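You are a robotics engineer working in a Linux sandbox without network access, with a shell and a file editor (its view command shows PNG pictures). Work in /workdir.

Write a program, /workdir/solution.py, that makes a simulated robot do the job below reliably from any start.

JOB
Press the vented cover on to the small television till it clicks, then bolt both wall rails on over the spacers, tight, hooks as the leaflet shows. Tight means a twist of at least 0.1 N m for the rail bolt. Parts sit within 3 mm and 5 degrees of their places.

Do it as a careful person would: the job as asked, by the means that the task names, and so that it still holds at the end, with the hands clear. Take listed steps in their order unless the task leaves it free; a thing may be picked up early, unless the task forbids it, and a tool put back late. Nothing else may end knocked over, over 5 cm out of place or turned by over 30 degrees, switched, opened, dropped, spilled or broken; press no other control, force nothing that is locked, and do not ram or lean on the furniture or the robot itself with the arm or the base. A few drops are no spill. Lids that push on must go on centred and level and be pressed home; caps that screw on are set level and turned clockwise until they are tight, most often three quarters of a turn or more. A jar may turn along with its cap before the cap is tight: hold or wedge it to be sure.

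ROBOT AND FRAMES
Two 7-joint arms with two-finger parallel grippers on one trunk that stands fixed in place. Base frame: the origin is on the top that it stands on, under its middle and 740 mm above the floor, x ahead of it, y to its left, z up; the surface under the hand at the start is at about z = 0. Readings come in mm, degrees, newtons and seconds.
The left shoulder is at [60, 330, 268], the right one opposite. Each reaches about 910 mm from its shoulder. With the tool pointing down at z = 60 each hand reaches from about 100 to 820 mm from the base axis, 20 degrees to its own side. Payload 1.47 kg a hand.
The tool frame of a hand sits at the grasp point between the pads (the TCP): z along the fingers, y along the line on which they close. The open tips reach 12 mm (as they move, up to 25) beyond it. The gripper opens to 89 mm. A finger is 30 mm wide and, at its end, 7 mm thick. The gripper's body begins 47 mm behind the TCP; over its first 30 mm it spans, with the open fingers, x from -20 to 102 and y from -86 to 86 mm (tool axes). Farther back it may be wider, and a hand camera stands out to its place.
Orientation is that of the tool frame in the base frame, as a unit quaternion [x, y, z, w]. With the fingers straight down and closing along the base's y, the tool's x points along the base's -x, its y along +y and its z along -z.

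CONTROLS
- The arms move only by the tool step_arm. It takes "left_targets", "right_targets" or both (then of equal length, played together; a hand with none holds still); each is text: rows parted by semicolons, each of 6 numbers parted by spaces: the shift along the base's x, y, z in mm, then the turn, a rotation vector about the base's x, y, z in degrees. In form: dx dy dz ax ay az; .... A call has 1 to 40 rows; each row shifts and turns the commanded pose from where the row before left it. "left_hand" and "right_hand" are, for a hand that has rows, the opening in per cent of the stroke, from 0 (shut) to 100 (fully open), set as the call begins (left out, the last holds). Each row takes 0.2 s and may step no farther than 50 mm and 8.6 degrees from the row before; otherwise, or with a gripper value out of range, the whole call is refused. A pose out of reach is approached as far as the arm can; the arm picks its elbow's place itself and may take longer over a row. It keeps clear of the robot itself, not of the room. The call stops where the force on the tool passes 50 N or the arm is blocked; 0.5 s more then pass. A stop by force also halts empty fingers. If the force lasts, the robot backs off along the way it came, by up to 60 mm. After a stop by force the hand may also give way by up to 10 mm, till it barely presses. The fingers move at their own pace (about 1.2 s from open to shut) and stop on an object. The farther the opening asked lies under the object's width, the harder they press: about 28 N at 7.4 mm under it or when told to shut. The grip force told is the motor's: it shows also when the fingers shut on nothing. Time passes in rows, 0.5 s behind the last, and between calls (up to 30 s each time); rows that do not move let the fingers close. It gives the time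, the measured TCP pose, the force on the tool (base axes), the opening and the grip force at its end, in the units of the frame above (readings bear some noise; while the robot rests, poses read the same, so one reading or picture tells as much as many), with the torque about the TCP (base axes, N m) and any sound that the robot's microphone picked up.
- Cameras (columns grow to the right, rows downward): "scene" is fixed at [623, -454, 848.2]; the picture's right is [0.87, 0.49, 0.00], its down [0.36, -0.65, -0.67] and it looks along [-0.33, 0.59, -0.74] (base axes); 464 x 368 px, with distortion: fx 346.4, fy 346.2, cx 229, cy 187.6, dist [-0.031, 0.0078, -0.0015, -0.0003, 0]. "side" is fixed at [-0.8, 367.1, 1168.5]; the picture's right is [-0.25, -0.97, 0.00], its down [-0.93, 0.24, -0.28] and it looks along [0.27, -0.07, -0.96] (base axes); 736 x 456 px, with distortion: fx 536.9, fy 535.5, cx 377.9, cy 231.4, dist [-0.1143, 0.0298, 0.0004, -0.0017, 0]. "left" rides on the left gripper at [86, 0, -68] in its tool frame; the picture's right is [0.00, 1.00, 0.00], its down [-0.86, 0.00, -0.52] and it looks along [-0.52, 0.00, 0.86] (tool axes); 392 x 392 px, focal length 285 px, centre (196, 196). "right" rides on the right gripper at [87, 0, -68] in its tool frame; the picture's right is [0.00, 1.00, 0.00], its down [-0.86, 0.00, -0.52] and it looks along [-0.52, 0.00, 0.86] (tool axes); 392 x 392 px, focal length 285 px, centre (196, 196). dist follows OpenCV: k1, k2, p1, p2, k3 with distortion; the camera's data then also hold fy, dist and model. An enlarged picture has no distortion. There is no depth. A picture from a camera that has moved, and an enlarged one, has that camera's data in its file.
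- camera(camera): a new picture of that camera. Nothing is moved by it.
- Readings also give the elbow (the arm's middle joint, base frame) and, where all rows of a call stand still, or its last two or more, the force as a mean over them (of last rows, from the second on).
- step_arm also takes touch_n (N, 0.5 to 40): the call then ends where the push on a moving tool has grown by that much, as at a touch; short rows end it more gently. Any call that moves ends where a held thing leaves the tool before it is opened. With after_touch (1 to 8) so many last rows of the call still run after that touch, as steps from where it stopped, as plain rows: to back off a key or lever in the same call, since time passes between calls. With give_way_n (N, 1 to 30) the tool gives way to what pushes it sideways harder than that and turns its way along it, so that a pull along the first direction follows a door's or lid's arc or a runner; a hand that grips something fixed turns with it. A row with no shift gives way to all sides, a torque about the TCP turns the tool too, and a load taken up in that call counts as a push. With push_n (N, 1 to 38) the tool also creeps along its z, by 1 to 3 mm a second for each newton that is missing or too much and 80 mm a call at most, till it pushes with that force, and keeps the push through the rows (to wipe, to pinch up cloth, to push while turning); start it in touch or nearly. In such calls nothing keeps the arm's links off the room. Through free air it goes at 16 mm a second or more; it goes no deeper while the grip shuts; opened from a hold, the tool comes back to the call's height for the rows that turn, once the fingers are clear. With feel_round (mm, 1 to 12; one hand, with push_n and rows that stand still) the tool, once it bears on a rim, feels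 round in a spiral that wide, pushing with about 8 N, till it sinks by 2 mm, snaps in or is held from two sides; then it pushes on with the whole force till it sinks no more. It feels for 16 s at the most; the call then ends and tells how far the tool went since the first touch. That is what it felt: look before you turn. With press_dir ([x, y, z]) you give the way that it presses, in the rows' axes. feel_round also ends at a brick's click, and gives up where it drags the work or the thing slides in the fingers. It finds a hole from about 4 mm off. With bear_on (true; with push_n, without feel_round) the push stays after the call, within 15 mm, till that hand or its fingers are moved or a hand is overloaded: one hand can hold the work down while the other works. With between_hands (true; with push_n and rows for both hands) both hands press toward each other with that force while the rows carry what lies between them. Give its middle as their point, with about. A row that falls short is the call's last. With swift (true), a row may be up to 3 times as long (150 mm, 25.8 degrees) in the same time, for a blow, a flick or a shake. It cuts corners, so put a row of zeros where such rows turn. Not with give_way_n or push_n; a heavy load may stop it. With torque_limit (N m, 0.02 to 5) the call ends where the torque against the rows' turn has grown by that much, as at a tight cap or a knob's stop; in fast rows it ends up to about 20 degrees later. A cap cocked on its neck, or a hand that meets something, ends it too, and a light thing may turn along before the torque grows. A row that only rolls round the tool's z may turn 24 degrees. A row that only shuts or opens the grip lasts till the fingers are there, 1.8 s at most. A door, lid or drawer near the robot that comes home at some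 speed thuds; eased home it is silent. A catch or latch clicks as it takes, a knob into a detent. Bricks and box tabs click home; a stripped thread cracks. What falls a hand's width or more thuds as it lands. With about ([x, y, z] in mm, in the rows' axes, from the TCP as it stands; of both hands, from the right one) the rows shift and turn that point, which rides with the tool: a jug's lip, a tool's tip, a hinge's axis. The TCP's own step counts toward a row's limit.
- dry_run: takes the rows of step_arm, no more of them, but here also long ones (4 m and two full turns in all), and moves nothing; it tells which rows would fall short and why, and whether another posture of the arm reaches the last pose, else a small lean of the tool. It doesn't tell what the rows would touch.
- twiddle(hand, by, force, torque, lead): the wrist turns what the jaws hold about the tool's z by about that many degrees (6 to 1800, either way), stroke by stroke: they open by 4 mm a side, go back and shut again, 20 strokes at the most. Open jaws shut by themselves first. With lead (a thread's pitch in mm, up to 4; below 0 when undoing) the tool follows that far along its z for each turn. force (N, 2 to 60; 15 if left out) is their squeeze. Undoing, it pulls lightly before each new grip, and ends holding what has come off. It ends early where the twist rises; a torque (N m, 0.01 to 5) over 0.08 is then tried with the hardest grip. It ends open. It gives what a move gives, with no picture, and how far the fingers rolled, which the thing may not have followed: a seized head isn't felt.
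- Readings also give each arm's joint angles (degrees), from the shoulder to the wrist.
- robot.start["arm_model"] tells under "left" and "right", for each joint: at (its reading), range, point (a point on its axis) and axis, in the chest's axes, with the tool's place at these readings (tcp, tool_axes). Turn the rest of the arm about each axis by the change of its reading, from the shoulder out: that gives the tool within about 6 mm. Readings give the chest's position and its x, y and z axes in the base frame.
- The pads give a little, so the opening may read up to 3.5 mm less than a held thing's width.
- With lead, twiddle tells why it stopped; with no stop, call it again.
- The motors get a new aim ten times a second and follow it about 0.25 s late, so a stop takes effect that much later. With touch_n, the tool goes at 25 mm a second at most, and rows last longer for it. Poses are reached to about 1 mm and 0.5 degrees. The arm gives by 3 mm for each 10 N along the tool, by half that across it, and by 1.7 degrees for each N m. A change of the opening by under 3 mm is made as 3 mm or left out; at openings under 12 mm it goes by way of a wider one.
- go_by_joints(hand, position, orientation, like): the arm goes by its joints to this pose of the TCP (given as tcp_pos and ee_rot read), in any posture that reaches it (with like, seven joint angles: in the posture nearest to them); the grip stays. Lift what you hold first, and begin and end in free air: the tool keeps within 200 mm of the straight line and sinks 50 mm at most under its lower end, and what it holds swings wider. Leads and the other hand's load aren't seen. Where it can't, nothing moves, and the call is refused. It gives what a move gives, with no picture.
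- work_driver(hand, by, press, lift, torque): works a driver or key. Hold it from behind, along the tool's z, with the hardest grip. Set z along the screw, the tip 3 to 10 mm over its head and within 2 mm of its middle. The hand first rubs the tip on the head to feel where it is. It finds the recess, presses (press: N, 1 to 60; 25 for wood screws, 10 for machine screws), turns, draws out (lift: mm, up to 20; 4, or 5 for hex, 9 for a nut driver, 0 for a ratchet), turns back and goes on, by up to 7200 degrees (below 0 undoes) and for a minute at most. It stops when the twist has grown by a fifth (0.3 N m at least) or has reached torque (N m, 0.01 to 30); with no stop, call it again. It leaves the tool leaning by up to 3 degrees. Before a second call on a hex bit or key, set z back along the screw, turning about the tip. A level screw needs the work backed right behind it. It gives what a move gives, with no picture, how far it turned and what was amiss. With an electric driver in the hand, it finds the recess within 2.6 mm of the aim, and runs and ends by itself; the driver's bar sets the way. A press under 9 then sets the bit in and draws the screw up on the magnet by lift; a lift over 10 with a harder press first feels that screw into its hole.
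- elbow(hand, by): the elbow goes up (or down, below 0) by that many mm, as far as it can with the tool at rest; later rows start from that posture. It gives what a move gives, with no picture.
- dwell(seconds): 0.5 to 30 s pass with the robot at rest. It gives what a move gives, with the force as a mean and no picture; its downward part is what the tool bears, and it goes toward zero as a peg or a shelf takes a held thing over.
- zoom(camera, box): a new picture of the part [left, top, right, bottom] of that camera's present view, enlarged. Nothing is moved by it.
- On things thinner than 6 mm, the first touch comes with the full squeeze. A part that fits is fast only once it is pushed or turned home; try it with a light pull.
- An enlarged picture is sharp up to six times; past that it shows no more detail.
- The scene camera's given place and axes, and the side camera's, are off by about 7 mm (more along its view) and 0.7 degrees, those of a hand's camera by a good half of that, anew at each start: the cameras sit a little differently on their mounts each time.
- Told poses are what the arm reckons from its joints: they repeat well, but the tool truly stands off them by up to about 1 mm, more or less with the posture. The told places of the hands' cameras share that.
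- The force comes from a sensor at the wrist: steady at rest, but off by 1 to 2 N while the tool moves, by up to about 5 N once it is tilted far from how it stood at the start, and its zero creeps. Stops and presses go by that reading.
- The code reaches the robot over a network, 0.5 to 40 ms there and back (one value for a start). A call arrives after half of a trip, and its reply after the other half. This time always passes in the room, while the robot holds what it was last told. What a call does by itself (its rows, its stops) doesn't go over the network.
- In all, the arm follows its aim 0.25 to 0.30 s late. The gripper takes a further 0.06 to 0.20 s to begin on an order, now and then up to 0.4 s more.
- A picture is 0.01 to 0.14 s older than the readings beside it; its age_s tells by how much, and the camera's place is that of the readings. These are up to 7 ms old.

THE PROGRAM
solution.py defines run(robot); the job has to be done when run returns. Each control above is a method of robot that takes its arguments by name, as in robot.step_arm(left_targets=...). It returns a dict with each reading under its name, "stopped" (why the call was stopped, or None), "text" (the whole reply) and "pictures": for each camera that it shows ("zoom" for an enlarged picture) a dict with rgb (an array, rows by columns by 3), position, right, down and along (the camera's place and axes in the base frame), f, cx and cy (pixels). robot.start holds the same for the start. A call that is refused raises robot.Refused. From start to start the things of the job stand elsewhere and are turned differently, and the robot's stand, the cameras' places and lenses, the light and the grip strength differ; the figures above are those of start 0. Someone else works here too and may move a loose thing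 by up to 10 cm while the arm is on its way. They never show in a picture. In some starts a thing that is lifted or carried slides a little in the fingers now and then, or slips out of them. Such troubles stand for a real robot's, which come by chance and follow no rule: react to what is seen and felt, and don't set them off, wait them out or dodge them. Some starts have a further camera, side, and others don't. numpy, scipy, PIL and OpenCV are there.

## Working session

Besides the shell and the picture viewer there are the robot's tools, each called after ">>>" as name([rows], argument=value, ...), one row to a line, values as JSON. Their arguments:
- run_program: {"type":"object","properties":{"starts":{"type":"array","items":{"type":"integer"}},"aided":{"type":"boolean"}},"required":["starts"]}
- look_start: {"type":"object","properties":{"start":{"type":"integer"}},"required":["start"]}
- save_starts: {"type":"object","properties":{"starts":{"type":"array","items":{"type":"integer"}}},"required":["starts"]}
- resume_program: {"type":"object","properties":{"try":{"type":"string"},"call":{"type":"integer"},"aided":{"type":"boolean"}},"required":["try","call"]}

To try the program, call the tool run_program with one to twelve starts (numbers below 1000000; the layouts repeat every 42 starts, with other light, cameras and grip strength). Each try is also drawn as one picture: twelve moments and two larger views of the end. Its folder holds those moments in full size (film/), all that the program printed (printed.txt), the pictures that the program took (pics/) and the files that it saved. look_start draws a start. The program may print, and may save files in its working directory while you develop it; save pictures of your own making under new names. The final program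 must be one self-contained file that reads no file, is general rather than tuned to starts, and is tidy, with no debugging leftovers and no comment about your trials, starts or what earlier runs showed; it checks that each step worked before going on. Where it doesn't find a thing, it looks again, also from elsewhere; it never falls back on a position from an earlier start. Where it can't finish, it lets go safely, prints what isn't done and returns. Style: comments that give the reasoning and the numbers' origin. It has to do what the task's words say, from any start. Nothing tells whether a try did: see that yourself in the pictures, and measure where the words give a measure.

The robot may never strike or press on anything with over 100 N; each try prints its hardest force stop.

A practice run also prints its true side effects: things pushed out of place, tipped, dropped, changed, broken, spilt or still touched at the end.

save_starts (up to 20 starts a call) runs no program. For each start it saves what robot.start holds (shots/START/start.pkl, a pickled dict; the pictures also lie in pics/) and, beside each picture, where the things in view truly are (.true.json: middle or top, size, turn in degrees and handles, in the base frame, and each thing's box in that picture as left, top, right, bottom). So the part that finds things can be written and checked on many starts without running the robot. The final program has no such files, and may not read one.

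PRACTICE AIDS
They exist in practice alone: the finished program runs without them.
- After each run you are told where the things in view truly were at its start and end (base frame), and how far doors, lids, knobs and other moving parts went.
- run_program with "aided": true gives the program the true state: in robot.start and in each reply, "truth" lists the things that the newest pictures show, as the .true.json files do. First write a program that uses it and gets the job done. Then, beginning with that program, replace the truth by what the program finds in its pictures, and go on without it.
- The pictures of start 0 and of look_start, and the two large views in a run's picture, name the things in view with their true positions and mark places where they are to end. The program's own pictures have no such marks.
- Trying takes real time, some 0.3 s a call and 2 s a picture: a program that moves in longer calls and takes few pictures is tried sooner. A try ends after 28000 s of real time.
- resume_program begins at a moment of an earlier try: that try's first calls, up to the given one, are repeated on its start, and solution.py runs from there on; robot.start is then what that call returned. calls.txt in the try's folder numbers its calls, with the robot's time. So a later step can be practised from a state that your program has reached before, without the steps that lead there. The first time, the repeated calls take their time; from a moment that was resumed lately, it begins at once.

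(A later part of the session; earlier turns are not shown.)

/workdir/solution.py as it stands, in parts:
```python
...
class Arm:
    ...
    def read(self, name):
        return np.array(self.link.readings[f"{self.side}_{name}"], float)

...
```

View /workdir/v/m1.png

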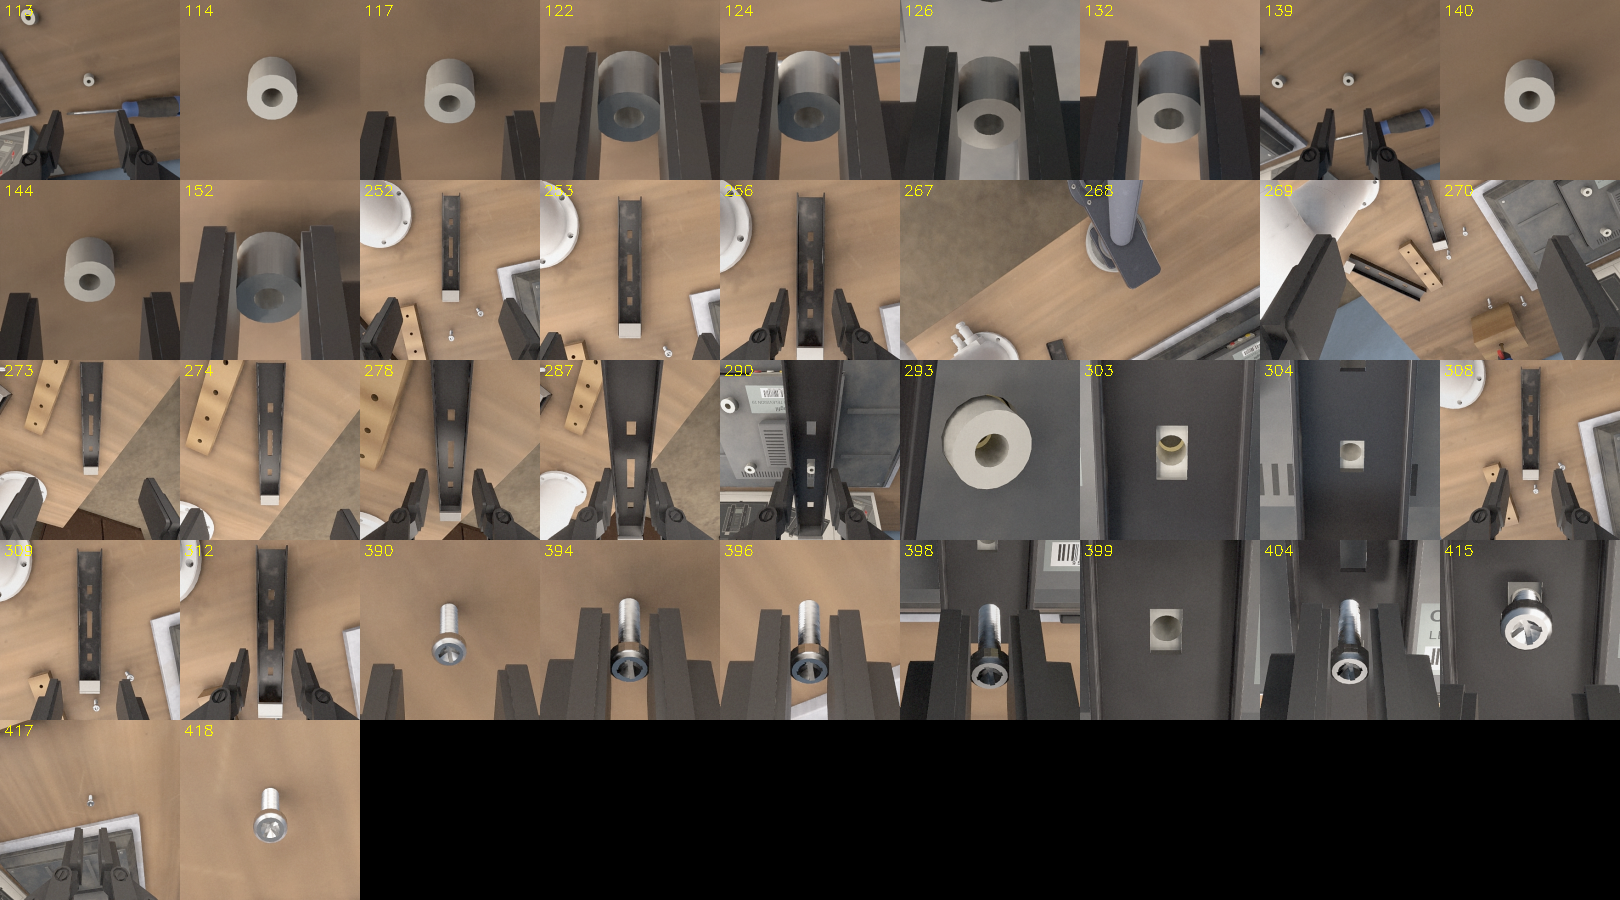

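View /workdir/v/m2.png

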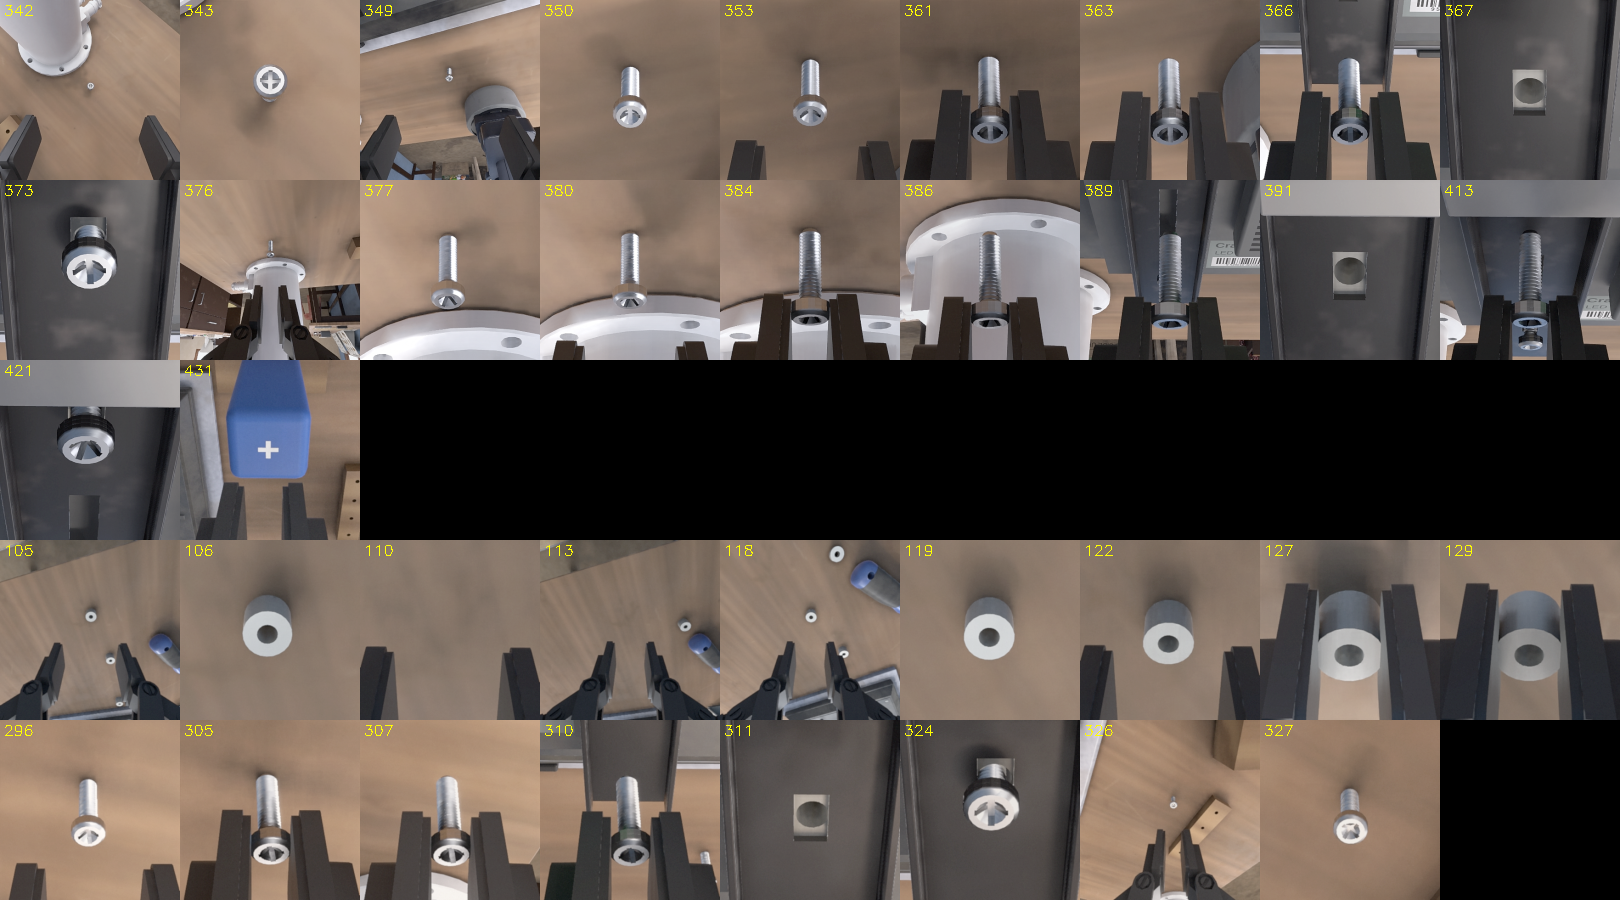

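View /workdir/v/a445.png

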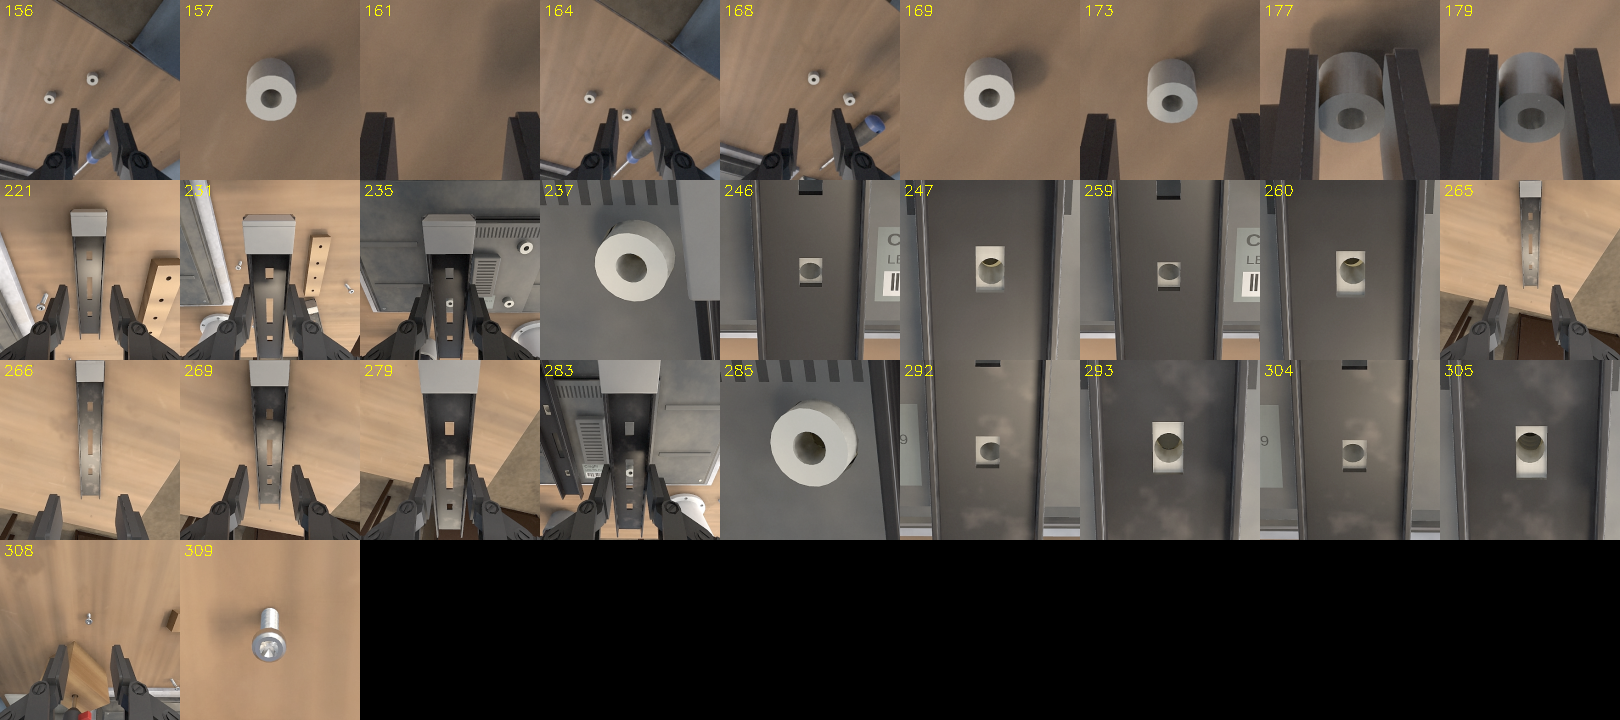

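```bash
cd /workdir && sed -n 1632,1800p solution.py; sed -n 244,262p runs/070_start447/calls.txt
```

```text
class Handler(Scout):
    """Takes parts from the bench, carries them and puts them down."""

    def plan_grasp(self, thing, options, seats=()):
        """The best of these ways to take a thing, by an arm that can also bring it to all `seats`."""
        p, R = stack([thing.pose * option[0] for option in options])
        openings = np.array([option[2] for option in options])
        best = (np.inf, None)
        for arm in self.arms:
            if norm(thing.pose.p - arm.base) > 850:
                continue
            costs = np.array([option[3] for option in options]) + 0.7 * arm.parked
            for tried, tool in self.failures(thing):
                # Shun the spot where the fingers were, and more so the same hand within 25 degrees.
                alike = (norm(p - tool.p) < 20) & (abs(R[:, :, 1] @ tool.R[:, 1]) > 0.9)
                costs += alike * (1 + 2 * (tried is arm) * ((R * tool.R).sum((1, 2)) > 2.8))
            hovers = np.zeros((len(options), 7))
            for opening in np.unique(openings):
                some = openings == opening
                hovers[some], cost = self.plan_approach(arm, thing, p[some], R[some], opening)
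                costs[some] += cost
            onward = {}
            for i in np.argsort(costs):
                if costs[i] >= best[0]:
                    break
                tool, width, opening, _ = options[i]
                grip = held_as(thing.kind, tool.inverse())
                key = tuple(np.r_[grip.p, grip.R[0]].round(1))
                if key not in onward:
                    onward[key] = max((self.plan_seat(arm, thing, grip, width, seat)[2] for seat in seats), default=0)
                if costs[i] + onward[key] < best[0]:
                    best = (costs[i] + onward[key], Grasp(arm, thing, tool, width, opening, hovers[i]))
        return best[1]

    def plan_approach(self, arm, thing, p, R, opening):
        """For each tool pose at a thing: the posture to start from, and the cost of the way in."""
        around = dict(opening=opening, ignore=[thing], snug=True)
        q, costs = arm.postures(p, R, **around)
        for back in np.array([0.3, 0.6, 1.0]) * HOVER[thing.kind]:
            live = np.flatnonzero(np.isfinite(costs))
            if len(live):
                q[live], reached = arm.chain.solve(p[live] - back * R[live, :, 2], R[live], q[live])
                costs[live[~reached | (arm.gaps(q[live], with_other=False, **around) < 6)]] = np.inf
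        return q, costs + arm.chain.strain(q) / 2

    def plan_seat(self, arm, thing, grip, width, seat):
        """The best of a part's allowed poses in a seat: (that pose, the posture over it, cost)."""
        options = seat_options(thing.kind, seat)
        extra = np.zeros(len(options))
        if thing.kind == "driver":      # at full stretch the bit may lean a little toward the arm
            axis = np.cross(UP, arm.base - seat.p * [1, 1, 0])
            leans = [0, 1.5, 3]
            extra = np.repeat(leans, len(options))
            options = [Pose(o.p, spin(axis / norm(axis), lean) @ o.R) for lean in leans for o in options]
        p, R = stack([option * grip.inverse() for option in options])
        # A grasp is chosen to leave room at the seat, but once made is not given up for a millimetre.
        clearance, least_gap = (4, 0) if arm.held else (0, 6)
        q, costs = arm.postures(p + clearance * UP, R, least_gap=least_gap, opening=width, ignore=[thing], snug=True)
        q, reached = arm.chain.solve(p + OVER_SEAT[thing.kind] * UP, R, q)
        costs = np.where(reached, costs + extra + arm.chain.strain(q) / 2 + abs(q - arm.q)[:, 6] / 400, np.inf)
        return options[costs.argmin()], q[costs.argmin()], costs.min()

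    def measure(self, arm, thing):
        """Measure a thing on the bench from close by; False if it is not where it was."""
        if thing.kind == "driver":
            found = BenchView(arm.look(thing.pose([0, 0, 220]), 90), self.room).drivers()
            pose, agreement = (found[0].pose, 1) if found else (None, 0)
        elif thing.on_set:
            shot = arm.look(thing.middle(), 60 if thing.small else 260)
            found, agreement = refine_on_set([shot], thing, [3, 3, 0, 0, 0, 2], 0.8 if thing.small else 1.5)
            pose = found.pose
        else:
            view = BenchView(arm.look(thing.middle(), 60 if thing.small else 260), self.room)
            pose, agreement = view.refine(thing, 4 if thing.small else 6)
            if thing.kind == "cover":       # from close by its ends may be out of view, but not its holes
                pose, _ = fit(view.shot, cover_holes(-1), pose, [6, 6, 0, 0, 0, 0], 1.3)
            # Without its bore a spacer does not stand or lie as it seemed to. But the end of one
            # that lies may be in shade, and then a flawless outline has to do.
            if view.bore(replace(thing, pose=pose)) < -0.5 and not (thing.toppled and agreement > 0.9):
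                agreement = 0
        if agreement < 0.5 or norm(pose.p - thing.pose.p) > 6:
            return False
        thing.pose = pose
        return True

    def take(self, grasp):
        """Go to a thing, make sure of its place on the way down, grip it and lift it."""
        arm, thing, planned = grasp.arm, grasp.thing, grasp.thing.pose
        self.failed.append((thing.middle(), arm, planned * grasp.tool))
        self.go(arm, grasp.q)
        hover, self.lost_at = arm.aim, planned.p
        if thing.kind != "driver":
            self.scan(arm.picture([0, 0, PICTURE, PICTURE]))
        moved_by = norm(thing.pose(25 * np.eye(3)) - planned(25 * np.eye(3))).max()
        if thing not in self.room.things or moved_by > 8 or not self.measure(arm, thing):
            seen = thing.pose
            if thing.small:
                self.scan(arm.look(thing.middle(), 80), close_up=True)
            if thing in self.room.things and thing.pose is seen is planned:
                self.room.things.remove(thing)
            raise Trouble(f"the {thing.kind} is not where it was")
        tool, near = thing.pose * grasp.tool, level(0, 0, -NEAR[thing.kind])
        if np.isinf(self.plan_approach(arm, thing, *stack([tool]), grasp.opening)[1][0]) or not arm.can_move(tool):
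            raise Trouble(f"the hand has no room at the {thing.kind}")
        try:
            arm.move(tool * near, opening=grasp.opening)
            if not self.measure(arm, thing):
                raise Trouble(f"the {thing.kind} has been moved")
            tool = thing.pose * grasp.tool
            arm.settle(tool * near)
            self.close_on(arm, thing, Pose(tool.p + arm.aim.p - (tool * near).p, tool.R), grasp.width, grasp.opening)
        except Trouble:
            arm.move(arm.aim * level(0, 0, -NEAR[thing.kind]))
            arm.move(hover)
            if thing.kind != "driver":
                self.scan(arm.picture([0, 0, PICTURE, PICTURE]))
            raise
        self.failed.pop()
        arm.home, self.lost_at = thing.pose, None
        arm.grip = held_as(thing.kind, Pose(arm.pose.p, tool.R).inverse() * thing.pose)
        arm.grip.p[1] = grasp.tool.inverse().p[1]       # the fingers have centred it
        if thing.kind not in ("cover", "rail") and not thing.toppled:
            self.measure_grip(arm, lifted=False)
        arm.move(arm.aim * level(0, 0, -HOVER[thing.kind]))
        self.measure_grip(arm)

    def close_on(self, arm, thing, tool, width, opening):
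        """Feel the way to a tool pose and grip the thing that should be there."""
        arm.move(tool, touch_n=7)
        if norm(arm.pose.p - tool.p) > 3:
            raise Trouble(f"the fingers were held up on the way to the {thing.kind}")
        arm.set_opening(0)
        if not max(width - 4, SHUT) < arm.opening < width + 2:      # the pads give by up to 3.5 mm
            arm.set_opening(opening)
            raise Trouble(f"the {thing.kind} is not between the fingers")
        arm.held, arm.width, thing.fitted = thing, arm.opening, False

    def fetch(self, kind, seats):
        """Have a part of this kind in a hand that can bring it to all `seats`; gives that arm."""
        for arm in self.arms:
            if arm.held:
                return arm
        if not self.loose(kind) or self.lost_at is not None and not self.has_all(kind):
            self.find_lost(kind)
        if not self.loose(kind):
            raise Missing(f"no {kind} is to be found")
        small = kind in ("spacer", "bolt")
        for second_look in (False, True):
            for thing in self.loose(kind) if second_look else ():
                with suppress(Trouble):     # from afar a part may seem toppled or hemmed in when it is not
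                    arm = self.view(self.arms, thing.middle(), 260, pitches=(10, 25, -8, -20))
                    self.scan(arm.panorama())
                    if small:
                        self.scan(arm.look(thing.middle(), 80), close_up=True)
            for thing in self.loose(kind):
                if not (thing.toppled or small and len(self.failures(thing)) > 1):
                    if grasp := self.plan_grasp(thing, list(grips(thing)), seats):
                        self.take(grasp)
                        return grasp.arm
        for thing in self.loose(kind) if small else ():
            ways = (righting_grips, lying_grips) if thing.toppled else (edge_grips, grips)
            if grasp := self.plan_grasp(thing, [option for way in ways for option in way(thing)]):
                self.take(grasp)
                self.set_down(grasp.arm)
                raise Trouble(f"a {kind} had first to be moved to a free spot")
        # An unknown obstacle within the fingers' 40 mm may be a mere corner of the mat, cut off in
        # some picture. Forget it: a real one will show again as the hand comes near.
        for other, thing in product(self.loose("other"), self.loose(kind)):
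            if other in self.room.things and prism_gaps(thing.middle(), other.prisms()) < 40:
244 291.1 s zoom
245 292.1 s step_arm
246 293.1 s step_arm
247 294.0 s step_arm
248 295.0 s step_arm
249 296.0 s step_arm
250 298.3 s step_arm
251 299.5 s step_arm
252 301.2 s step_arm
253 301.3 s zoom
254 302.8 s go_by_joints
255 305.1 s go_by_joints
256 305.1 s zoom
257 307.1 s step_arm
258 307.1 s zoom
259 308.3 s step_arm
260 309.5 s step_arm
261 310.4 s step_arm
262 311.4 s step_arm
```

```bash
cd /workdir
python3 -c "import ast;ast.parse(open('solution.py').read());print('ok')"; grep -n "open(\|imread\|np.load\|pickle" solution.py; cmp solution.py runs/070_start453/solution.py && echo identical-to-tested
```

```text
ok
identical-to-tested
```

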